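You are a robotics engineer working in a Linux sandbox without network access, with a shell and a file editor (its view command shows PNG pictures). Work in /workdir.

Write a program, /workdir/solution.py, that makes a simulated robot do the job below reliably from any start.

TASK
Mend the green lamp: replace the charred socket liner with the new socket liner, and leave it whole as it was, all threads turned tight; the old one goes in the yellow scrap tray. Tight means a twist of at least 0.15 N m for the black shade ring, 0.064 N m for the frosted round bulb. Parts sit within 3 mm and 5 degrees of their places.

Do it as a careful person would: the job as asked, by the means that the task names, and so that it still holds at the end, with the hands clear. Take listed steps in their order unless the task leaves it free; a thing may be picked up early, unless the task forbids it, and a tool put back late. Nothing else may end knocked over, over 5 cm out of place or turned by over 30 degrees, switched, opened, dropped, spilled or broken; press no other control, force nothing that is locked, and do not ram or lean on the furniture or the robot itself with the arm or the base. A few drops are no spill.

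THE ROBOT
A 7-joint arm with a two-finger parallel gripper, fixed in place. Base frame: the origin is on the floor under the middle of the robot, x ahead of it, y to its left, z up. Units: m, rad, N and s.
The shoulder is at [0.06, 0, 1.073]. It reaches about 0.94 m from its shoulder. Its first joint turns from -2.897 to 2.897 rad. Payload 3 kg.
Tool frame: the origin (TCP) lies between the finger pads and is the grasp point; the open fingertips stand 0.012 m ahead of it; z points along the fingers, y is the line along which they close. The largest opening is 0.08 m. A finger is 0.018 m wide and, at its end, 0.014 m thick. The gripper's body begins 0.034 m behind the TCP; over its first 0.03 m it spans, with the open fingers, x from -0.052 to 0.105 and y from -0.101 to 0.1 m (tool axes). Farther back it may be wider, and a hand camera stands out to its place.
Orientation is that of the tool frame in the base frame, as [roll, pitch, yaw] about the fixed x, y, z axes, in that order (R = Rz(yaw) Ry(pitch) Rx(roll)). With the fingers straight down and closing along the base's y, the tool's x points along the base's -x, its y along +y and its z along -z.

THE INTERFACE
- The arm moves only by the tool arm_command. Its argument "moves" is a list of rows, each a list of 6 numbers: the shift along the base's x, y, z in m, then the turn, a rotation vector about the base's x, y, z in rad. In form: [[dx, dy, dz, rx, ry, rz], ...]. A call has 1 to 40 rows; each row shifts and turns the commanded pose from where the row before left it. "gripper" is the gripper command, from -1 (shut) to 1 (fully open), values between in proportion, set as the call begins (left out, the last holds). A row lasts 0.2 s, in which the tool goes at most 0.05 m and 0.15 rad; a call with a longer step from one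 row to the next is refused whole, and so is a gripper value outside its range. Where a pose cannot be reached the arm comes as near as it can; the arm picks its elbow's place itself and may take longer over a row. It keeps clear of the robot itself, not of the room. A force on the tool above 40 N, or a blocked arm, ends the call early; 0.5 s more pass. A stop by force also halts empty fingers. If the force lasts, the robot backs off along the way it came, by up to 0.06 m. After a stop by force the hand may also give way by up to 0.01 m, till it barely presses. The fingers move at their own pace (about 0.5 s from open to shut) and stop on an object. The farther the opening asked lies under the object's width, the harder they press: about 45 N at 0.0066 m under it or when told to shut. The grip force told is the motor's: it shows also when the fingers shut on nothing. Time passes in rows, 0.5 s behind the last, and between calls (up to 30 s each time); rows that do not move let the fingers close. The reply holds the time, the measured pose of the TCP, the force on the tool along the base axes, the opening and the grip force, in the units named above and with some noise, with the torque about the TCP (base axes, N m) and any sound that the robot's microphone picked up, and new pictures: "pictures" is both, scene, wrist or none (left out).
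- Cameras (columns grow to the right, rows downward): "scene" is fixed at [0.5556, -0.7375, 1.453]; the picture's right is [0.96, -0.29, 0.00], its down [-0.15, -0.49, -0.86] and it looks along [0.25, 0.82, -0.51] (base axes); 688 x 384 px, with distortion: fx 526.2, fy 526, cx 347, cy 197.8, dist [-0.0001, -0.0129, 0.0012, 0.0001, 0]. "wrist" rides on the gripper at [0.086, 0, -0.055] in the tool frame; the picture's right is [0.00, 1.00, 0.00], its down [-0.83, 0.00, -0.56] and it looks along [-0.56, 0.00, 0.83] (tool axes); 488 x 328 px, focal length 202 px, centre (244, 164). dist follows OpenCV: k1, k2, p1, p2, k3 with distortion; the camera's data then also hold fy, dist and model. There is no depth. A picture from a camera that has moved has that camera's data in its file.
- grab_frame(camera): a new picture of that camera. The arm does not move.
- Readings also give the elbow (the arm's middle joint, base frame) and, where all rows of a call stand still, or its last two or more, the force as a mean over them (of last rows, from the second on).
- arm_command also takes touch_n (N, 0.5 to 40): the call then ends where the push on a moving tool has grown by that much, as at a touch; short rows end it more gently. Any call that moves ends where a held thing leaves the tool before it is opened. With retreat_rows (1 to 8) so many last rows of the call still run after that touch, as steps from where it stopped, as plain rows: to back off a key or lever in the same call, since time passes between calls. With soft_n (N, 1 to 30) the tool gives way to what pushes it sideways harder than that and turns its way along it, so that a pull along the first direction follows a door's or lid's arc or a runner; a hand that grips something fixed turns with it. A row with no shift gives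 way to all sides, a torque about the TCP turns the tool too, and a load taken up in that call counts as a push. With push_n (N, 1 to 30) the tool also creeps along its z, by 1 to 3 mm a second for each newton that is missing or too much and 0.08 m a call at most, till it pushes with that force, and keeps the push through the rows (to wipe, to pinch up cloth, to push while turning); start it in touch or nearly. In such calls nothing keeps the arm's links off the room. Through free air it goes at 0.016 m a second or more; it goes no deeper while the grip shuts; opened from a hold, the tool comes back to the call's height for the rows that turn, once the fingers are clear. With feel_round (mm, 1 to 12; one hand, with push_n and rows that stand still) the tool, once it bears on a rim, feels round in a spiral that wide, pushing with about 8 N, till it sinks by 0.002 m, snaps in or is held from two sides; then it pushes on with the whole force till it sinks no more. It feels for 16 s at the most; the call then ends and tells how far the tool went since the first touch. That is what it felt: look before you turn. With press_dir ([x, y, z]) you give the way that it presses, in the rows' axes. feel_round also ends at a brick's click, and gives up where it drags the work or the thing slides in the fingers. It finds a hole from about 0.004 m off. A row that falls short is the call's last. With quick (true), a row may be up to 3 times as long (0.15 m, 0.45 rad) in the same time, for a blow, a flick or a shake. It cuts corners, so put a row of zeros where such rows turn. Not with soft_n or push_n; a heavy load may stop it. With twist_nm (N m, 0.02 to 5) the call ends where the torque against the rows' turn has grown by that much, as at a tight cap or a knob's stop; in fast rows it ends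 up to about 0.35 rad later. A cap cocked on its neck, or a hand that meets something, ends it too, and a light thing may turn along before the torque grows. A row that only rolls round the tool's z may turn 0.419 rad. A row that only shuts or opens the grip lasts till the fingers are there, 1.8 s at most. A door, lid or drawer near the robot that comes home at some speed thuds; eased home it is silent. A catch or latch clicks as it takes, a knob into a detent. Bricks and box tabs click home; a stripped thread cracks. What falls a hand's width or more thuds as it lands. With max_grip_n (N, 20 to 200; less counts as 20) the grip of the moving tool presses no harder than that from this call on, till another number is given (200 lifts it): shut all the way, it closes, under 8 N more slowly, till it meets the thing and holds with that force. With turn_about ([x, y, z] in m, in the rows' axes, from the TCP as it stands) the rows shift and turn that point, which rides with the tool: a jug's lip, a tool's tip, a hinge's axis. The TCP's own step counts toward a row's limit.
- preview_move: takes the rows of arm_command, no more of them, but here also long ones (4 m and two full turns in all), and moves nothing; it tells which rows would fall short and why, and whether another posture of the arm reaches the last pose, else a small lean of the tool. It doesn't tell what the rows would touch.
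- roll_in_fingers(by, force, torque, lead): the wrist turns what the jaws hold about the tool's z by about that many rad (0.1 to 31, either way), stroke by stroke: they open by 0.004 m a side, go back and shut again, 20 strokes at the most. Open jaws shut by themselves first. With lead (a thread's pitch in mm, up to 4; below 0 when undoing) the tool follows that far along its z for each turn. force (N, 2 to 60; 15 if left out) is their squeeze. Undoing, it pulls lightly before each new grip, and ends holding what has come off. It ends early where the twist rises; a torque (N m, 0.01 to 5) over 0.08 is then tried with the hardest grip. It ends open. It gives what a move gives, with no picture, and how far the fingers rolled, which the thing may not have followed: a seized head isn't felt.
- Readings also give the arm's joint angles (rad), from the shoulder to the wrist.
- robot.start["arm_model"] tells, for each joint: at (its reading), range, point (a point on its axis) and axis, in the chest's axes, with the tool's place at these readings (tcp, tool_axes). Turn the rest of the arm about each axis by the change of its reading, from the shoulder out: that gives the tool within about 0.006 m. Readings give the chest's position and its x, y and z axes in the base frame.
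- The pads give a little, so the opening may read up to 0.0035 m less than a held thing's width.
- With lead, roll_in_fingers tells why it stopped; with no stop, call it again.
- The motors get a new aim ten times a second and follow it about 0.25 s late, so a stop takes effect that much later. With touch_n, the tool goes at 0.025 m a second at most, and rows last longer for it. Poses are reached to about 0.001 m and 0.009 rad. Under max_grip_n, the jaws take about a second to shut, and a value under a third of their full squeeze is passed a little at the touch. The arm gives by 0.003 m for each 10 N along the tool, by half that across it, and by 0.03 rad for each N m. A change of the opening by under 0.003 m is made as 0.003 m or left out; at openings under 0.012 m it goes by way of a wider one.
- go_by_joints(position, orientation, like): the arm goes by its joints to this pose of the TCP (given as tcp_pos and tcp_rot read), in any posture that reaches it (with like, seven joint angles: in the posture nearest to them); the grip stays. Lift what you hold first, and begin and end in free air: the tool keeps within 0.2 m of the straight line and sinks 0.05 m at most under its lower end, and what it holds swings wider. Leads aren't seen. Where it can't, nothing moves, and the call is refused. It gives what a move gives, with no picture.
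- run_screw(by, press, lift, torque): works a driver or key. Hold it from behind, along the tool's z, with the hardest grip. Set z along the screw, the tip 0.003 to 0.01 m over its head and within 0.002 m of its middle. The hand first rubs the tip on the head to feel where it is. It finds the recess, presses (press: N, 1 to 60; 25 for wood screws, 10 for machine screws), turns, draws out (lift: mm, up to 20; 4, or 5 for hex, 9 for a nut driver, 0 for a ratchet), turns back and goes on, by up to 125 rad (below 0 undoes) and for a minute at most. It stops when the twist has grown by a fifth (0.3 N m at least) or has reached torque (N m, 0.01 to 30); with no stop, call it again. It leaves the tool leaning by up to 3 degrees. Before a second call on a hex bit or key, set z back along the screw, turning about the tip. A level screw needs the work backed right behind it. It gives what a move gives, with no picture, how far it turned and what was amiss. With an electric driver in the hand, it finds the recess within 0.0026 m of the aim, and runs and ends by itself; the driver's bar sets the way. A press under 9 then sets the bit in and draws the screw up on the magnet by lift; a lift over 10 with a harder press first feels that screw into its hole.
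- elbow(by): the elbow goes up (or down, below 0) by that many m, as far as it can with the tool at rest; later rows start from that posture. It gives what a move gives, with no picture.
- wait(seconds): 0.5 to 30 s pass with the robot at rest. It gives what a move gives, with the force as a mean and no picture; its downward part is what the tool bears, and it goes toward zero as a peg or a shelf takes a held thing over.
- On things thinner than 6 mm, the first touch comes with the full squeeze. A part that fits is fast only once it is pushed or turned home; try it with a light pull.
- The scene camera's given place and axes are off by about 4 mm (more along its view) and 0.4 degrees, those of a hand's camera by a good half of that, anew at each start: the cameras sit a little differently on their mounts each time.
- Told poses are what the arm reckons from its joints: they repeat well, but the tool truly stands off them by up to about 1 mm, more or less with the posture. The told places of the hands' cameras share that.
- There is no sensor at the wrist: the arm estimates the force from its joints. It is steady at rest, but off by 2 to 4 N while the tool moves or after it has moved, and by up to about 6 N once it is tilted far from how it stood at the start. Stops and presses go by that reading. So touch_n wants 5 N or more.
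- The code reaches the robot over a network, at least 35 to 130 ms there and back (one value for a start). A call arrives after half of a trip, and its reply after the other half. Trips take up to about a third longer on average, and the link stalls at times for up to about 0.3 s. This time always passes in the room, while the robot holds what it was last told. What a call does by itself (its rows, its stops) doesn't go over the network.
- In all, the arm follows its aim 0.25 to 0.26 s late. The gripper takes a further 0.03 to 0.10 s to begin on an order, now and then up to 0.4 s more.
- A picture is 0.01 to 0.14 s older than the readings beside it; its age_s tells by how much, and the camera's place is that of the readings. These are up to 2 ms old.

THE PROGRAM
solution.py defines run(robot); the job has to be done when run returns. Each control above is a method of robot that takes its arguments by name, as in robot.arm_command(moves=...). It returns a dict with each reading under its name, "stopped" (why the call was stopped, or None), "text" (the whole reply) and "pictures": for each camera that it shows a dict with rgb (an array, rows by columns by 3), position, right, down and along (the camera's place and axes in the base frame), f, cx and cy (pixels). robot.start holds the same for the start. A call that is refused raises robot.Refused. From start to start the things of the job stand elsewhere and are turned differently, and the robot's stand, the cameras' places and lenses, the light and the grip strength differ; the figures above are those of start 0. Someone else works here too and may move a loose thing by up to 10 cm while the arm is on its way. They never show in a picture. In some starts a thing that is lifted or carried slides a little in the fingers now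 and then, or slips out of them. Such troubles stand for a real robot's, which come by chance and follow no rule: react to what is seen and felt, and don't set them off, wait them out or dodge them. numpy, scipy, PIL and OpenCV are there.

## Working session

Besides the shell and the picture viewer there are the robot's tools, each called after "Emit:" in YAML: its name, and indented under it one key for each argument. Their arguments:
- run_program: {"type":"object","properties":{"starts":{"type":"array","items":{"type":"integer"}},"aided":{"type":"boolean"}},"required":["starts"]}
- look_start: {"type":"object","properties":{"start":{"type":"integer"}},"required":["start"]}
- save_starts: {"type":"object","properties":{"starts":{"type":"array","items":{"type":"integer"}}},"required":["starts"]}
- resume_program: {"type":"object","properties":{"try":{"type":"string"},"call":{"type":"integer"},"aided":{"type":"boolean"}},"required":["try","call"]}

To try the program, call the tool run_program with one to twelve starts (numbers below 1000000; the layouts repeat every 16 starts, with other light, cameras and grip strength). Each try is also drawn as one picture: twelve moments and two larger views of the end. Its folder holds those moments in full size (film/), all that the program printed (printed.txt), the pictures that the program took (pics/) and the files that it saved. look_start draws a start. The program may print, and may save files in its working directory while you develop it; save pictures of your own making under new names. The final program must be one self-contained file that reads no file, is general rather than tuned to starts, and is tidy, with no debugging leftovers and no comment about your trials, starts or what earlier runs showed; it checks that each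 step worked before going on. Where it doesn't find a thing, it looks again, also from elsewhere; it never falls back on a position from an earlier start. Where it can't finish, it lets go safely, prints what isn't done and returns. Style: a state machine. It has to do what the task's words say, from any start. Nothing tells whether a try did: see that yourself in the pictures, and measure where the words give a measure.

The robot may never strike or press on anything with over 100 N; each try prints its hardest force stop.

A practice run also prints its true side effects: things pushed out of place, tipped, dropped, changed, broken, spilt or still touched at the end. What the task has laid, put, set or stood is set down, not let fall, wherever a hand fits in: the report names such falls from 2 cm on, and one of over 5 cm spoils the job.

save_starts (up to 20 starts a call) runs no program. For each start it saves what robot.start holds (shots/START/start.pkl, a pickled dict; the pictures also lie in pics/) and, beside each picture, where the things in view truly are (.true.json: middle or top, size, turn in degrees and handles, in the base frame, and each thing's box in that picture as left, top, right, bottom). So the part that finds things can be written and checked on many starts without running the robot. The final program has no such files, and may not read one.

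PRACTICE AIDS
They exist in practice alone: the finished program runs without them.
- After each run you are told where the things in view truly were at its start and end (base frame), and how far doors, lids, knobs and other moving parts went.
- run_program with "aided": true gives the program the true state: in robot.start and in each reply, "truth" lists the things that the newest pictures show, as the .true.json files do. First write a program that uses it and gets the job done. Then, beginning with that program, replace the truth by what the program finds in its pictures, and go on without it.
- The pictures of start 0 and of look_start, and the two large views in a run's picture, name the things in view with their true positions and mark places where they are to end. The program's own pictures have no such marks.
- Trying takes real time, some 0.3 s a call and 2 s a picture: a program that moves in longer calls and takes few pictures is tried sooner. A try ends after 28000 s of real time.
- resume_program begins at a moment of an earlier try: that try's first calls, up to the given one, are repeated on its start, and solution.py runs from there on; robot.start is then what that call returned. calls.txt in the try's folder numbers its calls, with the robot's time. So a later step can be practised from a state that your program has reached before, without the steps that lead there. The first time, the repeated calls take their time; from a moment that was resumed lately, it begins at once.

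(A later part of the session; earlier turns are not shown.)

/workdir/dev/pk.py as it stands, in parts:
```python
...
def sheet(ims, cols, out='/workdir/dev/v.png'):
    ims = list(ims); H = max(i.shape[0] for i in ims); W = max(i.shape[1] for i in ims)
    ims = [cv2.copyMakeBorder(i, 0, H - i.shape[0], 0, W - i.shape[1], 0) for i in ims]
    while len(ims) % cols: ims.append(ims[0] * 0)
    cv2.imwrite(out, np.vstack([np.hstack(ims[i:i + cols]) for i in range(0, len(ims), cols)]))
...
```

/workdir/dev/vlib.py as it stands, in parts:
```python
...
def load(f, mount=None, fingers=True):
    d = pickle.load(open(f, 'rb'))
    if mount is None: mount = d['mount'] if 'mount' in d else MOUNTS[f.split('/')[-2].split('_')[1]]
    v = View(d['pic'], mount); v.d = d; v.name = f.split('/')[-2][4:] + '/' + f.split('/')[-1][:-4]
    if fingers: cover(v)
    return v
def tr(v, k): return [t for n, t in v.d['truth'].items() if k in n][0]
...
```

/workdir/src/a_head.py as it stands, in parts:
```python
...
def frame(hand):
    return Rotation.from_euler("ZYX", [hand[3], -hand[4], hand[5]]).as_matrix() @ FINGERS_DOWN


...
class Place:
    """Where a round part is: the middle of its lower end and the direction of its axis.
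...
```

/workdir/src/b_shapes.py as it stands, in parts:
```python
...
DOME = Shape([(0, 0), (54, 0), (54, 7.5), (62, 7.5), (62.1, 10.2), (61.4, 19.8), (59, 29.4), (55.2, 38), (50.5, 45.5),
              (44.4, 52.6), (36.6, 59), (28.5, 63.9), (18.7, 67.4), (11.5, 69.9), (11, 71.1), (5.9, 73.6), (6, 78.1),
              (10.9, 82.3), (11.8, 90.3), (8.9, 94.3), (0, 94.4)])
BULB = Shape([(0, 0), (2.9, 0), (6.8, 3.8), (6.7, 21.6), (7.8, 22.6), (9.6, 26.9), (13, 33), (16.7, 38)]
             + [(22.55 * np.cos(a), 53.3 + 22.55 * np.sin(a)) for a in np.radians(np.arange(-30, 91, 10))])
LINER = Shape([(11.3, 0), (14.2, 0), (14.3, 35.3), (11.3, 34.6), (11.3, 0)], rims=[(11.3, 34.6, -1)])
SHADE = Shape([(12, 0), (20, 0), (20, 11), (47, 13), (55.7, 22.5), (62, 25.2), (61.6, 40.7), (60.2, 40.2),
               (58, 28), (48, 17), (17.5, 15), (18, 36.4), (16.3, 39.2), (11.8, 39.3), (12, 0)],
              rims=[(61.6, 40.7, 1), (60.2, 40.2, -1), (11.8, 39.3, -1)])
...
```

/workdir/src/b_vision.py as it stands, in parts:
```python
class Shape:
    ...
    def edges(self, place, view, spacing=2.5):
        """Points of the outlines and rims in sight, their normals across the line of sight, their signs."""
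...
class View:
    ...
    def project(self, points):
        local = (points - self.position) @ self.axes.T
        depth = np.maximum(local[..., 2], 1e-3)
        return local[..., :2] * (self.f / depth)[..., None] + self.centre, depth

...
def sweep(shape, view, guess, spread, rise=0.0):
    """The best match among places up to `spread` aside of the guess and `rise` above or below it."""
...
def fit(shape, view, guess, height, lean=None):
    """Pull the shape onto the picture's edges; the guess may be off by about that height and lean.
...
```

```bash
cd /workdir/runs; awk '/DOME_ON/{f=1} f' 114_start79/log.txt | head -90 | cut -c1-230
```

```text
  594 DOME_ON #289
  598   look 54 #291 [0.612, 0.678, 0.892, 0.916, 0.501, 0.002] w 0.0498
  598       match dome 0.07 [ 6.9 -7.2  0.8] lean 0.002
  598   SEARCH dome [0.612 0.678 0.749]
  598       match dome 0.00 [0. 0. 0.] lean 0.000
  603   look 55 #293 [0.456, 0.595, 1.04, 0.788, -0.002, -0.0] w 0.0498
  603       match dome 0.37 [ 1.1 -1.9 -7.4] lean 0.003
  603   found [0.562 0.636 0.749]
  603     review dome | err base [-0.2, 0.1, -0.5] dome [-0.9, -1.8, -1.9]
  608   look 56 #295 [0.562, 0.635, 0.891, 0.791, 0.099, 0.002] w 0.0498
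  608     review dome | err base [-0.2, 0.1, -0.5] dome [-0.6, -0.8, -0.8]
  615   look 57 #300 [0.563, 0.637, 0.892, 0.789, 0.099, 0.002] w 0.0229 grip [ 8.3 -0.1 86.1] [-0.11  -0.001 -0.994]
  615     review None | err base [-0.2, 0.1, -0.5] dome [-0.3, -0.4, -1.3]
  615 MOVED dome_on:lamp [0.002 0.05  0.   ]
  619   look 58 #302 [0.637, 0.558, 0.979, 0.784, 0.108, -0.006] w 0.0229 grip [14.  -0.5 85. ] [-0.171  0.006 -0.985]
  619     review lamp | err base [2.0, 50.0, -0.5] dome [-2.4, -2.4, 3.6] tilt 3
  623       #304 arm_ [0.638, 0.5578, 0.941] -2.356 w 0.0229 F [0.0, -4.3, 0.2] Mz -0.02 stopped in row 10: the force on the tool changed by as much as w
  624       #305 arm_ [0.6384, 0.5578, 0.9407] -2.355 w 0.0229 F [2.1, -2.6, -0.8] Mz 0.1 stopped in row 3: the force on the tool changed by as much as wa
  627       #307 arm_ [0.6393, 0.5592, 0.9411] -2.353 w 0.0229 F [0.8, -1.9, -0.2] Mz 0.05 stopped in row 4: the force on the tool changed by as much as wa
  628       #308 arm_ [0.6392, 0.559, 0.941] -2.351 w 0.0229 F [0.4, -1.8, 2.0] Mz 0.04 stopped in row 3: the force on the tool changed by as much as wa
  630       #310 arm_ [0.6376, 0.5591, 0.9414] -2.349 w 0.0229 F [0.3, -4.5, -0.4] Mz 0.08 stopped in row 3: the force on the tool changed by as much as wa
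  632       #311 arm_ [0.6378, 0.5588, 0.941] -2.355 w 0.0229 F [0.0, -4.3, -1.8] Mz 0.05 stopped in row 3: the force on the tool changed by as much as wa
  634       #313 arm_ [0.6398, 0.5576, 0.9398] -2.354 w 0.0229 F [1.1, -2.7, -0.9] Mz 0.03 stopped in row 4: the force on the tool changed by as much as wa
  636       #314 arm_ [0.6392, 0.5576, 0.9359] -2.352 w 0.023 F [0.8, -2.4, -1.3] Mz -0.03 stopped in row 4: the force on the tool changed by as much as wa
  636       #315 arm_ [0.6395, 0.5572, 0.9356] -2.353 w 0.023 F [0.5, -2.0, -0.1] Mz 0.04 stopped in row 3: the force on the tool changed by as much as wa
  641       #319 arm_ [0.6362, 0.5594, 0.939] -2.356 w 0.023 F [0.0, -3.8, 0.1] Mz 0.02 stopped in row 2: the force on the tool changed by as much as wa
  642       #320 arm_ [0.6373, 0.5587, 0.9344] -2.353 w 0.023 F [-1.0, -2.8, 0.8] Mz -0.01 stopped in row 4: the force on the tool changed by as much as wa
  643       #321 arm_ [0.6369, 0.5589, 0.9341] -2.349 w 0.023 F [0.1, -2.4, 1.2] Mz -0.05 stopped in row 3: the force on the tool changed by as much as wa
  646       #323 arm_ [0.6381, 0.5577, 0.9345] -2.353 w 0.023 F [0.4, -2.5, -0.5] Mz -0.06 stopped in row 4: the force on the tool changed by as much as wa
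  647       #324 arm_ [0.6387, 0.5576, 0.9335] -2.349 w 0.023 F [1.5, -1.3, -0.4] Mz -0.04 stopped in row 3: the force on the tool changed by as much as wa
  648       #325 arm_ [0.6383, 0.5577, 0.9337] -2.354 w 0.023 F [2.7, -1.9, 0.9] Mz 0.0 stopped in row 3: the force on the tool changed by as much as wa
  650       #327 arm_ [0.6375, 0.5576, 0.9344] -2.354 w 0.023 F [1.4, -2.5, -1.0] Mz 0.08 stopped in row 3: the force on the tool changed by as much as wa
  652       #328 arm_ [0.6372, 0.5576, 0.9341] -2.353 w 0.023 F [0.6, -2.5, -0.3] Mz -0.03 stopped in row 3: the force on the tool changed by as much as wa
  652   SETBACK the dome does not come to rest where it should
  653       #329 wait [0.6373, 0.5576, 0.9341] -2.353 w 0.023 F [0.4, -2.5, -0.4] Mz -0.03 
  655   look 59 #331 [0.636, 0.558, 0.989, 0.789, 0.175, 0.001] w 0.023 grip [14.  -0.5 85. ] [-0.171  0.006 -0.985]
  655   SEARCH shade [0.638 0.559 0.804]
  660   look 60 #333 [0.582, 0.468, 1.04, 0.782, -0.002, 0.006] w 0.023 grip [14.  -0.5 85. ] [-0.171  0.006 -0.985]
  665   look 61 #335 [0.454, 0.596, 1.04, 0.782, -0.002, 0.007] w 0.023 grip [14.  -0.5 85. ] [-0.171  0.006 -0.985]
  665   found [0.635 0.508 0.804]
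  665 DOME_ON #335
  671   look 62 #337 [0.634, 0.509, 0.978, 0.784, 0.168, 0.004] w 0.023 grip [14.  -0.5 85. ] [-0.171  0.006 -0.985]
  671     review lamp | err base [-0.5, -1.9, -0.5] dome [2.6, 10.0, 16.6] tilt 14
  676       #339 arm_ [0.6347, 0.5086, 0.929] -2.358 w 0.023 F [1.2, -1.7, 1.0] Mz 0.13 stopped in row 13: the force on the tool changed by as much as w
  678       #340 arm_ [0.6349, 0.5082, 0.9287] -2.36 w 0.023 F [3.2, -1.3, 0.5] Mz 0.12 stopped in row 3: the force on the tool changed by as much as wa
  680   look 63 #343 [0.634, 0.509, 0.983, 0.782, 0.171, 0.008] w 0.0499
  680       match dome 0.49 [-2.4 -9.9  1.9] lean 0.002
  680   SEARCH dome [0.635 0.509 0.843]
  680       match dome 0.37 [ -0.9   0.4 -11.8] lean 0.003
  684   look 64 #345 [0.582, 0.468, 1.04, 0.782, -0.0, 0.007] w 0.0499
  684       match dome 0.45 [ 0.6  0.  -3.7] lean 0.001
  689   look 65 #348 [0.456, 0.595, 1.041, 0.782, -0.002, -0.006] w 0.0499
  689       match dome 0.39 [ 0.9  0.2 -6.3] lean 0.002
  694   look 66 #350 [0.508, 0.64, 1.041, -0.713, -0.004, 0.0] w 0.0499
  694       match dome 0.41 [ 0.2 -0.  -2.4] lean 0.004
  697   look 67 #352 [0.64, 0.525, 1.04, -0.711, -0.004, -0.002] w 0.0499
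  697       match dome 0.32 [-3.2 -0.1 12.9] lean 0.009
  701   look 68 #354 [0.738, 0.386, 1.041, -0.711, -0.004, 0.0] w 0.0499
  701       match dome 0.81 [  1.1  -1.3 -12.5] lean 0.000
  705   look 69 #356 [0.71, 0.341, 1.04, 0.784, -0.004, -0.004] w 0.0499
  705       match dome 0.47 [-0.4  1.1 -3.6] lean 0.005
  710   look 70 #358 [0.738, 0.387, 1.04, 2.289, -0.003, -0.004] w 0.0499
  710       match dome 0.23 [-1.5  0.3 -9. ] lean 0.003
  713   look 71 #360 [0.639, 0.526, 1.04, 2.287, -0.003, -0.004] w 0.0499
  713       match dome 0.29 [-0.  -0.7 -9.3] lean 0.002
  717   look 72 #362 [0.509, 0.639, 1.04, 2.287, -0.003, -0.004] w 0.0499
  717       match dome 0.00 [0. 0. 0.] lean 0.000
  717   SETBACK the dome is nowhere to be seen
  720       #363 wait [0.5087, 0.6391, 1.0402] -0.855 w 0.0499 F [-0.7, 0.1, -0.4] Mz -0.05 
  720   look 73 #365 [0.509, 0.639, 1.04, 2.287, -0.003, -0.004] w 0.0621
  720   SEARCH dome [0.635 0.509 0.843]
  720       match dome 0.00 [0. 0. 0.] lean 0.000
  722   look 74 #367 [0.507, 0.64, 1.04, 2.287, 0.003, 0.002] w 0.0621
  722       match dome 0.00 [0. 0. 0.] lean 0.000
  726   look 75 #369 [0.638, 0.526, 1.041, 2.287, 0.005, -0.001] w 0.0621
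  726       match dome 0.28 [-0.  -2.6 -4.7] lean 0.004
  730   look 76 #371 [0.737, 0.387, 1.04, 2.287, 0.003, 0.002] w 0.0621
  730       match dome 0.33 [-5.6  0.8 -9. ] lean 0.003
  735   look 77 #374 [0.71, 0.341, 1.04, 0.791, -0.005, 0.0] w 0.0621
  735       match dome 0.43 [ 0.   3.3 -6.5] lean 0.006
  739   look 78 #376 [0.583, 0.469, 1.041, 0.791, -0.004, -0.002] w 0.0621
  739       match dome 0.42 [  3.1   0.2 -12. ] lean 0.000
  742   look 79 #378 [0.456, 0.596, 1.041, 0.791, -0.005, -0.002] w 0.0621
  742       match dome 0.41 [ 0.9 -0.1 -6.4] lean 0.001
  747   look 80 #380 [0.508, 0.64, 1.041, -0.707, -0.007, 0.002] w 0.0621
  747       match dome 0.44 [-4.7  1.6 15.1] lean 0.001
  750   look 81 #382 [0.639, 0.526, 1.041, -0.707, -0.007, 0.002] w 0.0621
  750       match dome 0.41 [-2.8  0.2 17.8] lean 0.002
  754   look 82 #384 [0.737, 0.387, 1.04, -0.707, -0.007, 0.002] w 0.0621
  754       match dome 0.75 [  0.9  -1.4 -13. ] lean 0.000
```

```bash
cd /workdir/runs; awk '/BULB_IN/{f=1} f' 114_start75/log.txt | head -80 | cut -c1-230
```

```text
  423 BULB_IN #217
  427   look 48 #219 [0.77, 0.339, 0.859, 1.44, -0.0, -0.0] w 0.063
  427     review bulb | err base [0.1, -0.2, -0.7] bulb [0.9, 0.6, -0.4]
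  438 FAULT bulb_in drop moved [3. 3. 0.] tilt 7 #229
  441   SETBACK emulated slip
  442       #231 wait [0.7693, 0.3403, 0.8762] -1.702 w 0.0 F [-0.9, -1.6, 0.9] Mz -0.14 
  445   look 49 #234 [0.769, 0.34, 0.932, 1.44, -0.0, -0.0] w 0.012
  445   SEARCH bulb [0.769 0.34  0.823]
  445       match bulb 0.41 [ 2.5 -0.7 -7.4] lean 0.001
  445   found [0.773 0.344 0.751]
  445 BULB_IN #234
  451   look 50 #236 [0.772, 0.345, 0.859, -0.519, -0.0, -0.002] w 0.0622
  451     review bulb | err base [0.1, -0.2, -0.7] bulb [0.2, 1.7, 2.6] tilt 7
  458   look 51 #241 [0.772, 0.345, 0.859, -0.519, -0.0, -0.002] w 0.0428 grip [-1.5  0.  54.3] [ 0.     0.002 -1.   ]
  458     review None | err base [0.1, -0.2, -0.7] bulb [0.8, 1.1, 1.7] tilt 7
  464   look 52 #243 [0.707, 0.437, 0.939, 2.091, 0.002, 0.001] w 0.0428 grip [-1.4 -0.5 54. ] [-0.001  0.001 -1.   ]
  464     review lamp | err base [0.5, -0.1, -0.7] bulb [-1.6, -0.0, 1.8] tilt 7
  469       #245 arm_ [0.7064, 0.4372, 0.8915] -1.042 w 0.0428 F [0.5, -2.0, 2.0] Mz -0.09 stopped in row 12: the force on the tool changed by as much as w
  470       #246 arm_ [0.7063, 0.4372, 0.8915] -1.042 w 0.0428 F [0.1, -2.0, 1.6] Mz -0.12 stopped in row 3: the force on the tool changed by as much as wa
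  472       #248 arm_ [0.7054, 0.4385, 0.8919] -1.042 w 0.0428 F [-0.2, -1.2, 1.1] Mz -0.06 stopped in row 3: the force on the tool changed by as much as wa
  474       #249 arm_ [0.7054, 0.4384, 0.8919] -1.042 w 0.0428 F [-0.4, -1.3, 1.7] Mz -0.06 stopped in row 3: the force on the tool changed by as much as wa
  476       #251 arm_ [0.705, 0.4372, 0.8911] -1.042 w 0.0428 F [-0.4, -1.1, 2.1] Mz -0.01 stopped in row 3: the force on the tool changed by as much as wa
  477       #252 arm_ [0.7048, 0.437, 0.8907] -1.042 w 0.0428 F [-0.8, -1.6, 2.5] Mz -0.04 stopped in row 3: the force on the tool changed by as much as wa
  480       #255 arm_ [0.7075, 0.438, 0.8918] -1.051 w 0.0428 F [-2.7, -1.5, 2.0] Mz -0.08 stopped in row 3: the force on the tool changed by as much as wa
  481       #256 arm_ [0.7073, 0.438, 0.8917] -1.051 w 0.0428 F [-2.3, -1.2, 2.1] Mz -0.06 stopped in row 2: the force on the tool changed by as much as wa
  484       #258 arm_ [0.7077, 0.4366, 0.8916] -1.051 w 0.0428 F [1.1, -1.5, 1.1] Mz -0.01 stopped in row 3: the force on the tool changed by as much as wa
  485       #259 arm_ [0.7076, 0.4365, 0.8916] -1.051 w 0.0428 F [1.1, -1.7, 1.9] Mz 0.01 stopped in row 3: the force on the tool changed by as much as wa
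  487       #261 arm_ [0.7086, 0.4369, 0.895] -1.051 w 0.0428 F [-1.4, -2.0, 2.4] Mz -0.08 stopped in row 2: the force on the tool changed by as much as wa
  488       #262 arm_ [0.7086, 0.437, 0.8946] -1.051 w 0.0428 F [0.2, -2.0, 1.4] Mz 0.07 stopped in row 2: the force on the tool changed by as much as wa
  490       #264 arm_ [0.7079, 0.4368, 0.8917] -1.051 w 0.0428 F [-0.7, -1.4, 1.9] Mz -0.02 stopped in row 4: the force on the tool changed by as much as wa
  492       #265 arm_ [0.708, 0.4368, 0.8916] -1.051 w 0.0428 F [-0.8, -1.3, 1.7] Mz -0.04 stopped in row 3: the force on the tool changed by as much as wa
  492   SETBACK the bulb does not come to rest where it should
  493       #266 wait [0.7081, 0.4368, 0.8917] -1.051 w 0.0428 F [-0.5, -1.0, 1.2] Mz -0.04 
  495   look 53 #268 [0.708, 0.437, 0.946, 2.091, 0.002, 0.001] w 0.0428 grip [-1.4 -0.7 53.9] [-0.001  0.002 -1.   ]
  495   SEARCH shade [0.707 0.439 0.804]
  495   found [0.707 0.439 0.804]
  495 BULB_IN #268
  500   look 54 #270 [0.708, 0.437, 0.938, 2.091, 0.002, -0.002] w 0.0428 grip [-1.5 -0.4 54. ] [-0.002  0.002 -1.   ]
  500     review lamp | err base [0.4, 0.1, -0.7] bulb [-1.4, -0.1, 1.9] tilt 6
  505       #272 arm_ [0.7078, 0.437, 0.8917] -1.051 w 0.0428 F [0.1, -0.3, 1.2] Mz -0.08 stopped in row 12: the force on the tool changed by as much as w
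  506       #273 arm_ [0.7077, 0.4369, 0.8917] -1.051 w 0.0428 F [-0.2, 0.2, 1.4] Mz -0.09 stopped in row 3: the force on the tool changed by as much as wa
  508       #275 arm_ [0.7076, 0.4381, 0.8915] -1.051 w 0.0428 F [-1.2, 0.4, 0.6] Mz 0.0 stopped in row 3: the force on the tool changed by as much as wa
  509       #276 arm_ [0.7076, 0.4383, 0.8915] -1.051 w 0.0428 F [-1.5, 0.1, 0.5] Mz -0.08 stopped in row 2: the force on the tool changed by as much as wa
  512       #278 arm_ [0.7073, 0.4373, 0.8914] -1.051 w 0.0428 F [-1.2, -0.3, -0.4] Mz -0.07 stopped in row 3: the force on the tool changed by as much as wa
  513       #279 arm_ [0.7072, 0.4372, 0.8914] -1.051 w 0.0428 F [-1.3, -0.9, 0.8] Mz -0.05 stopped in row 3: the force on the tool changed by as much as wa
  515       #281 arm_ [0.7074, 0.4381, 0.8916] -1.051 w 0.0428 F [0.4, -1.6, 1.4] Mz -0.07 stopped in row 3: the force on the tool changed by as much as wa
  516       #282 arm_ [0.7079, 0.4381, 0.8917] -1.051 w 0.0428 F [0.2, -2.5, 0.6] Mz -0.14 stopped in row 2: the force on the tool changed by as much as wa
  519       #284 arm_ [0.7076, 0.4359, 0.8913] -1.051 w 0.0428 F [-0.6, -0.7, 0.9] Mz -0.09 stopped in row 3: the force on the tool changed by as much as wa
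  520       #285 arm_ [0.7075, 0.4358, 0.8913] -1.053 w 0.0428 F [-0.5, -0.7, 1.8] Mz -0.03 stopped in row 3: the force on the tool changed by as much as wa
  522       #287 arm_ [0.7081, 0.4372, 0.8916] -1.051 w 0.0428 F [-2.7, -0.4, 2.5] Mz -0.21 stopped in row 3: the force on the tool changed by as much as wa
  523       #288 arm_ [0.7086, 0.4368, 0.8917] -1.051 w 0.0428 F [-2.0, -0.1, 2.1] Mz -0.21 stopped in row 3: the force on the tool changed by as much as wa
  525       #290 arm_ [0.7085, 0.4362, 0.8916] -1.051 w 0.0428 F [-1.5, -0.9, 1.0] Mz -0.16 stopped in row 3: the force on the tool changed by as much as wa
  527       #291 arm_ [0.7084, 0.4361, 0.8916] -1.051 w 0.0428 F [-1.6, -1.2, 1.1] Mz -0.14 stopped in row 3: the force on the tool changed by as much as wa
  527   SETBACK the bulb does not come to rest where it should
  528       #292 wait [0.7085, 0.4362, 0.8916] -1.051 w 0.0428 F [-1.2, -1.1, 0.8] Mz -0.13 
  530   look 55 #294 [0.709, 0.436, 0.946, 2.091, -0.002, 0.002] w 0.0428 grip [-1.3 -0.5 54. ] [ 0.     0.003 -1.   ]
  530   SEARCH shade [0.707 0.439 0.804]
  530   found [0.708 0.439 0.804]
  530 BULB_IN #294
  535   look 56 #296 [0.708, 0.437, 0.938, 2.1, 0.003, -0.004] w 0.0428 grip [-1.4 -0.4 54.1] [ 0.     0.002 -1.   ]
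  535     review lamp | err base [0.7, 0.0, -0.7] bulb [-1.2, -0.1, 1.8] tilt 6
  540       #298 arm_ [0.7079, 0.4373, 0.8916] -1.042 w 0.0428 F [0.2, -1.2, 1.0] Mz -0.07 stopped in row 12: the force on the tool changed by as much as w
  541       #299 arm_ [0.7078, 0.4372, 0.8915] -1.042 w 0.0428 F [-0.6, -1.4, 0.9] Mz -0.05 stopped in row 3: the force on the tool changed by as much as wa
  543       #301 arm_ [0.7072, 0.4387, 0.8918] -1.042 w 0.0428 F [0.3, -1.8, 2.2] Mz -0.04 stopped in row 3: the force on the tool changed by as much as wa
  544       #302 arm_ [0.7072, 0.4386, 0.8917] -1.042 w 0.0428 F [0.4, -2.1, 2.3] Mz 0.0 stopped in row 3: the force on the tool changed by as much as wa
  546       #304 arm_ [0.7071, 0.4377, 0.8914] -1.042 w 0.0428 F [0.0, -1.2, 0.5] Mz -0.21 stopped in row 3: the force on the tool changed by as much as wa
  547       #305 arm_ [0.707, 0.4376, 0.8914] -1.042 w 0.0428 F [0.0, -1.6, 1.2] Mz -0.22 stopped in row 3: the force on the tool changed by as much as wa
  550       #307 arm_ [0.7076, 0.4384, 0.8916] -1.042 w 0.0428 F [0.5, -2.0, 1.9] Mz -0.11 stopped in row 3: the force on the tool changed by as much as wa
  551       #308 arm_ [0.7079, 0.4383, 0.8916] -1.042 w 0.0428 F [-0.1, -2.2, 1.5] Mz -0.07 stopped in row 2: the force on the tool changed by as much as wa
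  553       #310 arm_ [0.7076, 0.4366, 0.8913] -1.042 w 0.0428 F [-0.7, -1.5, 2.7] Mz -0.06 stopped in row 3: the force on the tool changed by as much as wa
  554       #311 arm_ [0.7075, 0.4366, 0.8913] -1.042 w 0.0428 F [-1.0, -2.2, 2.7] Mz -0.11 stopped in row 3: the force on the tool changed by as much as wa
  557       #313 arm_ [0.7085, 0.4369, 0.8917] -1.042 w 0.0428 F [-1.2, -2.3, 2.8] Mz -0.1 stopped in row 3: the force on the tool changed by as much as wa
  558       #314 arm_ [0.7088, 0.4369, 0.8918] -1.044 w 0.0428 F [-0.9, -2.4, 2.1] Mz -0.14 stopped in row 2: the force on the tool changed by as much as wa
  560       #316 arm_ [0.7081, 0.4366, 0.8916] -1.042 w 0.0428 F [0.1, -0.1, 1.8] Mz -0.21 stopped in row 3: the force on the tool changed by as much as wa
  561       #317 arm_ [0.7082, 0.4366, 0.8916] -1.042 w 0.0428 F [-0.3, 0.0, 2.3] Mz -0.14 stopped in row 3: the force on the tool changed by as much as wa
  561   SETBACK the bulb does not come to rest where it should
  563       #318 wait [0.7083, 0.4367, 0.8917] -1.042 w 0.0428 F [-0.1, 0.3, 1.8] Mz -0.14 
  564   look 57 #320 [0.709, 0.436, 0.946, 2.1, -0.0, -0.002] w 0.0428 grip [-1.3 -0.5 54. ] [ 0.002  0.004 -1.   ]
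  564   SEARCH shade [0.708 0.439 0.804]
  564   found [0.708 0.439 0.804]
```

```bash
cd /workdir; cat dev/vlib.py; cat dev/pk.py | head -30; ls runs/114_start75 | head -80 | tr '\n' ' '
```

```text
import sys, os, glob, pickle, time
sys.path.insert(0, '/workdir/dev')
from pk import find, sheet
for f in ('a_head', 'b_vision', 'b_shapes', 'c_arm', 'd_bench', 'e_plan', 'f_job'):
    if os.path.exists('/workdir/src/%s.py' % f): exec(compile(open('/workdir/src/%s.py' % f).read(), f, 'exec'))
np.set_printoptions(suppress=True, linewidth=170, precision=2)
MOUNTS = pickle.load(open('/workdir/dev/mounts.pkl', 'rb'))
RUNS = ['020_start1', '021_start0', '021_start2', '021_start3', '021_start5', '021_start8', '021_start12', '021_start4', '021_start15']
U = np.array([1, -1, 0]) / 2 ** .5; V = np.array([1, 1, 0]) / 2 ** .5
def cover(v):
    for side in (1, -1): v.blank(v.clear, carried((FINGER_OUTLINE + [0, v.d['w'] / 2, 0]) * [1, side, 1], v.d['at']))
def load(f, mount=None, fingers=True):
    d = pickle.load(open(f, 'rb'))
    if mount is None: mount = d['mount'] if 'mount' in d else MOUNTS[f.split('/')[-2].split('_')[1]]
    v = View(d['pic'], mount); v.d = d; v.name = f.split('/')[-2][4:] + '/' + f.split('/')[-1][:-4]
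    if fingers: cover(v)
    return v
def tr(v, k): return [t for n, t in v.d['truth'].items() if k in n][0]
def foot(v, k):
    t = tr(v, k); return np.array([t['centre'][0], t['centre'][1], t['foot_top_z'][0]])
def draw(v, items, size=480, pad=12, gain=1.4):
    E = [s.edges(p, v, 3.5) for s, p in items]
    px = np.vstack([v.project(e[0])[0] for e in E if len(e[0])] or [np.array([[0, 0], [488, 328.]])])
    lo, hi = px.min(0) - pad, px.max(0) + pad; k = size / (hi - lo).max()
    M = np.array([[k, 0, -lo[0] * k], [0, k, -lo[1] * k]])
    im = cv2.warpAffine(cv2.convertScaleAbs(v.d['pic']['rgb'][:, :, ::-1], alpha=gain), M, (size, int((hi - lo)[1] * k)), flags=cv2.INTER_CUBIC)
    for e in E:
        if not len(e[0]): continue
        m, s = edge_misses(v, e, 1.5)
        for p, mm, ss in zip(v.project(e[0])[0], m, s):
            cv2.circle(im, tuple(np.round((p - lo) * k * 16).astype(int).tolist()), 20, (0, 255, 0) if ss > 5 and abs(mm) < .8 else (0, 0, 255), -1, cv2.LINE_AA, 4)
    cv2.putText(im, v.name, (3, 14), 0, 0.45, (255, 255, 0), 1); return im
def uv(p, L): return np.array([(p - L) @ U, (p - L) @ V, p[2] - 0.751]) * 1000
KEYS = dict(base='base', dome='dome', bulb='bulb', shade='shell', old='charred', new='new')
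def true_bench(run, cache={}):
    if run not in cache:
        views = [load(f) for f in find(run, 'over') + find(run, 'cal') + find(run, 'calt')]
        cache[run] = Place(foot(views[1], 'dome')), views
    B = Bench(*cache[run]); L = B.base.place.foot
    B.block.place = Place(L + 0.115 * U - 0.025 * V); B.tray.place = Place(L + 0.218 * U - 0.01 * V)
    return B
def sync(B, v):
    for a, k in KEYS.items():
        try: getattr(B, a).place = Place(foot(v, k))
        except IndexError: pass
    try:
        s = tr(v, 'shade'); B.shade.place = Place([s['centre'][0], s['centre'][1], s['foot_top_z'][1] - 0.0407])
    except IndexError: pass
    B.base.place = Place(np.r_[B.base.place.foot[:2], 0.751])
    for t in B.things:
        if t.seat is not None and t.place: t.seated = apart(t.place.foot, B.base.place.foot) < 0.004 and abs(t.place.foot[2] - 0.751 - t.seat) < 0.004
HELD = dict(dome='dome', dome2='dome', bulb='bulb', bulb2='bulb', unit='shade', unit2='shade', old='old', new='new', tray='old')
def held_in(B, v):
    tag = v.d['tag']; a, _, b = tag.partition('_')
    if b in ('up', 'there', 'turned', 'low') or tag == 'tray_hover': return getattr(B, HELD[a])
import sys, glob, pickle, cv2, numpy as np
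def find(run, tag):
    fs = sorted(glob.glob('/workdir/runs/%s/*_%s.pkl' % (run, tag)) + glob.glob('/workdir/runs/%s/%s.pkl' % (run, tag)))
    return fs
def sheet(ims, cols, out='/workdir/dev/v.png'):
    ims = list(ims); H = max(i.shape[0] for i in ims); W = max(i.shape[1] for i in ims)
    ims = [cv2.copyMakeBorder(i, 0, H - i.shape[0], 0, W - i.shape[1], 0) for i in ims]
    while len(ims) % cols: ims.append(ims[0] * 0)
    cv2.imwrite(out, np.vstack([np.hstack(ims[i:i + cols]) for i in range(0, len(ims), cols)]))
if __name__ == '__main__':
    run = sys.argv[1]; ims = []
    for tag in sys.argv[2:]:
        for f in find(run, tag)[:1]:
            im = cv2.convertScaleAbs(pickle.load(open(f, 'rb'))['pic']['rgb'][:, :, ::-1], alpha=1.3)
            cv2.putText(im, tag, (3, 14), 0, 0.5, (0, 0, 255), 1); ims.append(im)
    sheet(ims, 3)
01_survey.pkl 02_survey.pkl 03_survey.pkl 04_survey.pkl 05_survey.pkl 06_survey.pkl 07_survey.pkl 08_survey.pkl 09_dome_off.pkl 10_dome_off.pkl 11_dome_off.pkl 12_dome_off.pkl 13_dome_off.pkl 14_dome_off.pkl 15_dome_off.pkl 16_dome_off.pkl 17_bulb_out.pkl 18_bulb_out.pkl 19_bulb_out.pkl 20_bulb_out.pkl 21_shade_off.pkl 22_shade_off.pkl 23_shade_off.pkl 24_shade_off.pkl 25_shade_off.pkl 26_old_liner_out.pkl 27_old_liner_out.pkl 28_old_liner_out.pkl 29_old_liner_out.pkl 30_old_liner_out.pkl 31_old_liner_out.pkl 32_old_liner_out.pkl 33_old_liner_out.pkl 34_new_liner_in.pkl 35_new_liner_in.pkl 36_new_liner_in.pkl 37_new_liner_in.pkl 38_new_liner_in.pkl 39_new_liner_in.pkl 40_shade_on.pkl 41_shade_on.pkl 42_shade_on.pkl 43_shade_on.pkl 44_shade_on.pkl 45_shade_on.pkl 46_ring_tight.pkl 47_ring_tight.pkl 48_bulb_in.pkl 49_bulb_in.pkl 50_bulb_in.pkl 51_bulb_in.pkl 52_bulb_in.pkl 53_bulb_in.pkl 54_bulb_in.pkl 55_bulb_in.pkl 56_bulb_in.pkl 57_bulb_in.pkl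 58_bulb_in.pkl 59_bulb_in.pkl 60_bulb_in.pkl 61_bulb_in.pkl 62_bulb_in.pkl 63_bulb_in.pkl 64_bulb_in.pkl 65_bulb_in.pkl calls.txt film film.png log.txt pics printed.txt solution.py 
```

```bash
cd /workdir/dev; cat > v34.py <<'EOF'
from vlib import *
ims=[]
for run,n,key in (('114_start75','50','bulb'),('114_start75','52','bulb'),('114_start75','54','bulb'),('114_start79','58','dome'),('114_start79','59','dome'),('114_start79','62','dome'),('114_start79','63','dome'),('114_start79','64','dome'),('114_start83','58','dome')):
    v=load(glob.glob('/workdir/runs/%s/%s_*.pkl'%(run,n))[0])
    im=cv2.convertScaleAbs(v.d['pic']['rgb'][:,:,::-1],alpha=1.2).copy()
    b=v.d['beliefs'][key]
    pts=(BULB if key=='bulb' else DOME).edges(Place(b[0],b[1]),v,5)[0]
    if len(pts):
        for p in v.project(pts)[0]: cv2.circle(im,tuple(np.round(p).astype(int).tolist()),1,(0,0,255),-1)
    cv2.putText(im,v.name,(3,14),0,0.5,(0,255,255),1); ims.append(im)
    print(v.name, tr(v,key))
sheet(ims,3)
EOF
python v34.py
```

```text
start75/50_bulb_in {'name': 'frosted round bulb', 'centre': [0.772, 0.343, 0.789], 'size': [0.045, 0.045, 0.076], 'yaw': 137.0, 'tilt': 7, 'foot_top_z': [0.748, 0.83]}
start75/52_bulb_in {'name': 'frosted round bulb', 'centre': [0.708, 0.439, 0.924], 'size': [0.045, 0.045, 0.076], 'yaw': -74.0, 'tilt': 7, 'foot_top_z': [0.883, 0.964]}
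start75/54_bulb_in {'name': 'frosted round bulb', 'centre': [0.709, 0.439, 0.923], 'size': [0.045, 0.045, 0.076], 'yaw': -74.0, 'tilt': 6, 'foot_top_z': [0.882, 0.963]}
start79/58_dome_on {'name': 'opal lamp dome', 'centre': [0.637, 0.556, 0.941], 'size': [0.124, 0.124, 0.095], 'yaw': -43.0, 'tilt': 3, 'foot_top_z': [0.889, 0.993]}
start79/59_dome_on {'name': 'opal lamp dome', 'centre': [0.634, 0.548, 0.952], 'size': [0.124, 0.124, 0.095], 'yaw': -40.0, 'tilt': 14, 'foot_top_z': [0.886, 1.018]}
start79/62_dome_on {'name': 'opal lamp dome', 'centre': [0.632, 0.499, 0.941], 'size': [0.124, 0.124, 0.095], 'yaw': -40.0, 'tilt': 14, 'foot_top_z': [0.875, 1.007]}
start79/63_dome_on {'name': 'opal lamp dome', 'centre': [0.639, 0.517, 0.888], 'size': [0.124, 0.124, 0.095], 'yaw': -30.0, 'tilt': 28, 'foot_top_z': [0.811, 0.965]}
start79/64_dome_on {'name': 'opal lamp dome', 'centre': [0.639, 0.517, 0.888], 'size': [0.124, 0.124, 0.095], 'yaw': -30.0, 'tilt': 28, 'foot_top_z': [0.811, 0.965]}
start83/58_dome_on {'name': 'opal lamp dome', 'centre': [0.525, 0.242, 0.94], 'size': [0.124, 0.124, 0.095], 'yaw': -45.0, 'tilt': 0, 'foot_top_z': [0.893, 0.988]}
```

View /workdir/dev/v.png

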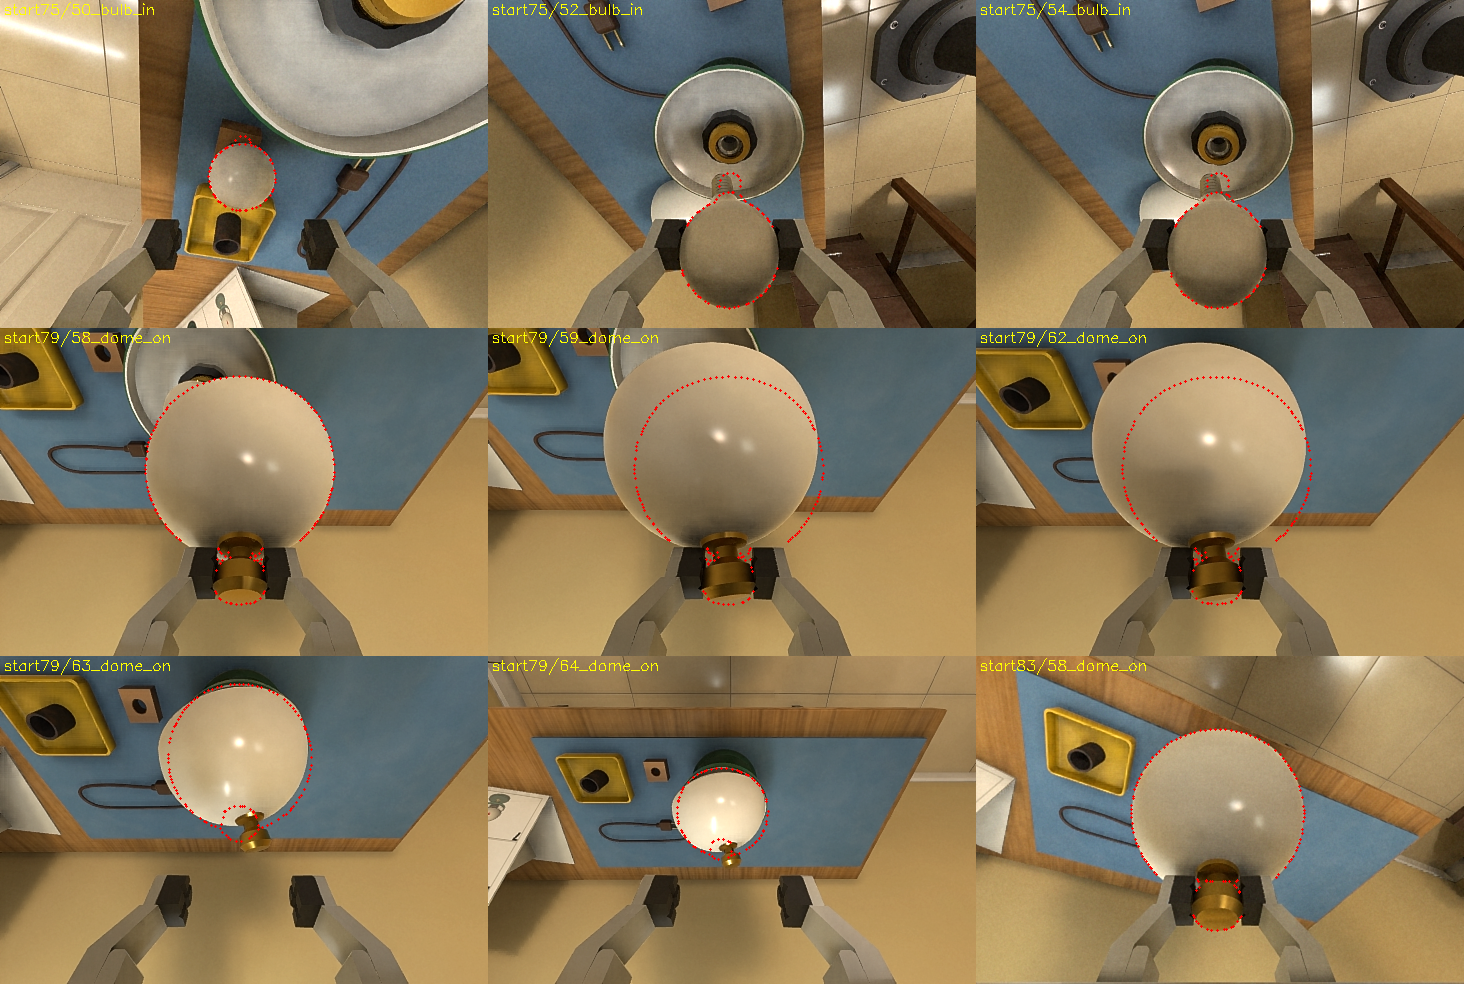

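```bash
cd /workdir/dev; nproc; cat > v35.py <<'EOF'
from vlib import *
import multiprocessing as mp
SH={'dome':DOME,'bulb':BULB,'shade':SHADE,'charred liner':LINER,'new liner':LINER}
KEY={'dome':'dome','bulb':'bulb','shade':'shade','charred liner':'charred','new liner':'new'}
def old(shape,view,hand,expected):
    tries=[]
    for angle in 0.06*np.arange(-6,7):
        swing=Rotation.from_rotvec(angle*frame(hand)[:,1])
        guess=Place(hand[:3]+swing.apply(expected.foot-hand[:3]),swing.apply(expected.axis))
        place,score=sweep(shape,view,guess,0.002,0.02); tries.append((score-0.5*abs(angle),place))
    return fit(shape,view,max(tries,key=lambda x:x[0])[1],0.01,0.01)
def table(shape,view,hand,expected):
    out={}
    for i in range(-6,7):
        for j in range(-4,5):
            swing=Rotation.from_rotvec(frame(hand)@[0.06*j,0.06*i,0])
            guess=Place(hand[:3]+swing.apply(expected.foot-hand[:3]),swing.apply(expected.axis))
            out[i,j]=sweep(shape,view,guess,0.002,0.02)
    return out
if __name__=='__main__':
  for run,n in (('114_start75','51'),('114_start75','52'),('114_start75','54'),('114_start75','18'),('114_start75','19'),('114_start79','58'),('114_start79','59')):
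    v=load(glob.glob('/workdir/runs/%s/%s_*.pkl'%(run,n))[0],fingers=False); d=v.d; b=d['beliefs'][d['held']]
    t=time.time(); T=table(SH[d['held']],v,d['at'],Place(b[0],b[1])); print(v.name,d['held'],'tilt',tr(v,KEY[d['held']])['tilt'],'%.1fs'%(time.time()-t))
    print(np.array([[T[i,j][1] for i in range(-6,7)] for j in range(-4,5)]))
EOF
python v35.py
```

```text
2
start75/51_bulb_in bulb tilt 7 4.5s
[[0.52 0.52 0.5  0.48 0.45 0.45 0.43 0.42 0.44 0.43 0.42 0.43 0.41]
 [0.53 0.53 0.52 0.47 0.46 0.45 0.45 0.46 0.43 0.41 0.4  0.4  0.38]
 [0.53 0.52 0.49 0.48 0.44 0.44 0.45 0.46 0.44 0.44 0.43 0.4  0.39]
 [0.52 0.52 0.5  0.48 0.46 0.44 0.45 0.46 0.44 0.45 0.41 0.42 0.41]
 [0.53 0.51 0.51 0.48 0.47 0.47 0.46 0.45 0.44 0.45 0.44 0.42 0.41]
 [0.52 0.51 0.48 0.47 0.5  0.51 0.49 0.46 0.44 0.44 0.42 0.41 0.41]
 [0.51 0.51 0.5  0.48 0.48 0.51 0.53 0.51 0.46 0.44 0.42 0.43 0.4 ]
 [0.53 0.49 0.5  0.47 0.48 0.49 0.48 0.45 0.45 0.45 0.43 0.41 0.39]
 [0.5  0.51 0.49 0.47 0.46 0.44 0.44 0.42 0.44 0.46 0.45 0.43 0.42]]
start75/52_bulb_in bulb tilt 7 4.4s
[[0.57 0.55 0.58 0.53 0.5  0.48 0.48 0.46 0.46 0.47 0.47 0.47 0.47]
 [0.57 0.57 0.57 0.54 0.51 0.52 0.5  0.5  0.48 0.46 0.47 0.46 0.47]
 [0.56 0.56 0.56 0.54 0.53 0.53 0.51 0.49 0.47 0.49 0.49 0.47 0.45]
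 [0.56 0.57 0.58 0.55 0.53 0.52 0.52 0.5  0.47 0.5  0.48 0.47 0.45]
 [0.58 0.57 0.56 0.53 0.53 0.54 0.54 0.51 0.49 0.5  0.47 0.47 0.47]
 [0.57 0.59 0.58 0.54 0.53 0.56 0.55 0.51 0.5  0.5  0.49 0.46 0.45]
 [0.58 0.58 0.55 0.57 0.56 0.57 0.62 0.57 0.49 0.51 0.51 0.48 0.45]
 [0.57 0.57 0.56 0.55 0.54 0.54 0.54 0.5  0.46 0.47 0.48 0.47 0.46]
 [0.59 0.56 0.55 0.52 0.52 0.54 0.5  0.47 0.47 0.47 0.47 0.46 0.46]]
start75/54_bulb_in bulb tilt 6 3.7s
[[0.57 0.55 0.56 0.53 0.51 0.48 0.49 0.46 0.47 0.45 0.46 0.47 0.46]
 [0.56 0.56 0.55 0.53 0.53 0.51 0.51 0.5  0.47 0.45 0.48 0.46 0.45]
 [0.56 0.55 0.55 0.53 0.53 0.53 0.51 0.52 0.47 0.49 0.47 0.47 0.45]
 [0.58 0.54 0.56 0.55 0.54 0.53 0.51 0.5  0.48 0.49 0.47 0.47 0.44]
 [0.59 0.56 0.56 0.53 0.53 0.54 0.53 0.51 0.5  0.49 0.46 0.46 0.45]
 [0.57 0.59 0.56 0.53 0.53 0.56 0.56 0.51 0.51 0.51 0.48 0.46 0.45]
 [0.58 0.57 0.56 0.54 0.56 0.56 0.62 0.56 0.5  0.5  0.49 0.46 0.45]
 [0.57 0.56 0.55 0.54 0.54 0.54 0.53 0.51 0.47 0.48 0.49 0.47 0.46]
 [0.58 0.56 0.54 0.52 0.52 0.51 0.5  0.46 0.46 0.48 0.49 0.46 0.46]]
start75/18_bulb_out bulb tilt 1 5.3s
[[0.54 0.53 0.51 0.49 0.49 0.47 0.46 0.45 0.45 0.44 0.45 0.46 0.43]
 [0.51 0.51 0.52 0.48 0.46 0.45 0.44 0.43 0.44 0.45 0.44 0.45 0.43]
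 [0.54 0.51 0.5  0.48 0.47 0.48 0.46 0.46 0.44 0.45 0.45 0.41 0.41]
 [0.53 0.52 0.51 0.5  0.5  0.49 0.49 0.47 0.46 0.45 0.44 0.44 0.42]
 [0.51 0.5  0.49 0.47 0.48 0.49 0.51 0.46 0.43 0.41 0.43 0.43 0.41]
 [0.53 0.51 0.51 0.49 0.47 0.49 0.49 0.44 0.44 0.44 0.41 0.42 0.43]
 [0.52 0.51 0.49 0.51 0.48 0.46 0.45 0.43 0.45 0.44 0.44 0.42 0.4 ]
 [0.5  0.51 0.48 0.5  0.47 0.46 0.46 0.46 0.42 0.44 0.43 0.42 0.4 ]
 [0.51 0.51 0.48 0.48 0.48 0.45 0.46 0.43 0.41 0.41 0.43 0.43 0.42]]
start75/19_bulb_out bulb tilt 1 5.0s
[[0.59 0.58 0.57 0.53 0.52 0.51 0.5  0.48 0.49 0.48 0.49 0.49 0.47]
 [0.59 0.58 0.57 0.56 0.54 0.54 0.53 0.5  0.5  0.51 0.5  0.5  0.47]
 [0.61 0.58 0.58 0.57 0.57 0.56 0.53 0.51 0.51 0.5  0.5  0.48 0.47]
 [0.65 0.6  0.59 0.55 0.56 0.56 0.56 0.55 0.55 0.52 0.5  0.49 0.49]
 [0.61 0.61 0.59 0.56 0.56 0.61 0.65 0.61 0.55 0.52 0.51 0.5  0.49]
 [0.61 0.61 0.58 0.58 0.56 0.58 0.6  0.55 0.52 0.51 0.5  0.5  0.48]
 [0.62 0.6  0.58 0.56 0.55 0.56 0.53 0.52 0.52 0.51 0.49 0.48 0.48]
 [0.59 0.59 0.58 0.55 0.53 0.52 0.51 0.51 0.5  0.51 0.5  0.49 0.47]
 [0.58 0.58 0.56 0.56 0.53 0.51 0.51 0.49 0.48 0.47 0.48 0.48 0.46]]
start79/58_dome_on dome tilt 3 7.6s
[[0.11 0.1  0.11 0.1  0.1  0.1  0.1  0.1  0.08 0.09 0.11 0.14 0.14]
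 [0.12 0.12 0.13 0.18 0.14 0.12 0.13 0.13 0.11 0.13 0.13 0.12 0.13]
 [0.14 0.14 0.16 0.21 0.23 0.22 0.15 0.15 0.17 0.17 0.14 0.14 0.15]
 [0.15 0.17 0.17 0.17 0.24 0.32 0.34 0.23 0.21 0.19 0.16 0.16 0.15]
 [0.17 0.16 0.16 0.15 0.2  0.4  0.49 0.36 0.24 0.22 0.16 0.15 0.14]
 [0.16 0.19 0.18 0.19 0.2  0.22 0.28 0.25 0.2  0.16 0.14 0.12 0.12]
 [0.15 0.16 0.18 0.21 0.2  0.15 0.15 0.18 0.18 0.15 0.13 0.12 0.11]
 [0.13 0.14 0.16 0.18 0.11 0.13 0.12 0.11 0.12 0.13 0.13 0.13 0.11]
 [0.12 0.12 0.1  0.09 0.09 0.12 0.13 0.1  0.09 0.1  0.1  0.11 0.11]]
start79/59_dome_on dome tilt 14 7.8s
[[0.1  0.1  0.08 0.08 0.07 0.08 0.09 0.08 0.07 0.07 0.07 0.07 0.09]
 [0.11 0.11 0.1  0.1  0.08 0.08 0.08 0.08 0.08 0.08 0.07 0.07 0.08]
 [0.11 0.11 0.1  0.11 0.11 0.11 0.09 0.08 0.09 0.1  0.08 0.09 0.09]
 [0.12 0.13 0.12 0.11 0.11 0.16 0.17 0.17 0.13 0.11 0.11 0.11 0.15]
 [0.11 0.12 0.13 0.13 0.13 0.15 0.18 0.2  0.22 0.16 0.17 0.16 0.2 ]
 [0.11 0.12 0.13 0.13 0.13 0.14 0.16 0.17 0.25 0.3  0.33 0.25 0.24]
 [0.12 0.13 0.13 0.14 0.16 0.16 0.19 0.2  0.25 0.46 0.56 0.39 0.3 ]
 [0.12 0.13 0.13 0.16 0.17 0.17 0.19 0.22 0.26 0.32 0.4  0.28 0.25]
 [0.12 0.12 0.13 0.14 0.15 0.19 0.2  0.2  0.2  0.2  0.14 0.18 0.19]]
```

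```bash
cd /workdir/dev; cat > v36.py <<'EOF'
from vlib import *
v=load(glob.glob('/workdir/runs/114_start79/58_*.pkl')[0],fingers=False); d=v.d; b=d['beliefs']['dome']; P=Place(b[0],b[1])
v2=load(glob.glob('/workdir/runs/114_start75/52_*.pkl')[0],fingers=False); b=v2.d['beliefs']['bulb']; P2=Place(b[0],b[1])
for s,vv,p in ((DOME,v,P),(BULB,v2,P2)):
    t=time.time()
    for _ in range(20): s.edges(p,vv,3.5)
    print('edges',(time.time()-t)/20)
    for sp,ri in ((0.002,0.02),(0.001,0.02),(0.0,0.02),(0.001,0.012)):
        t=time.time()
        for _ in range(20): r=sweep(s,vv,p,sp,ri)
        print(sp,ri,(time.time()-t)/20,r[1])
EOF
python v36.py; ls -d /workdir/runs/* | wc -l; find /workdir/runs -name '*.pkl' | wc -l
```

```text
edges 0.007721138000488281
0.002 0.02 0.05255193710327148 0.4892662137390827
0.001 0.02 0.019504213333129884 0.4892662137390827
0.0 0.02 0.007076632976531982 0.4892662137390827
0.001 0.012 0.0136360764503479 0.4892662137390827
edges 0.0021469831466674806
0.002 0.02 0.039172792434692384 0.5368376897796032
0.001 0.02 0.01310136318206787 0.5368376897796032
0.0 0.02 0.003923106193542481 0.5368376897796032
0.001 0.012 0.008330464363098145 0.5368376897796032
173
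3780
```

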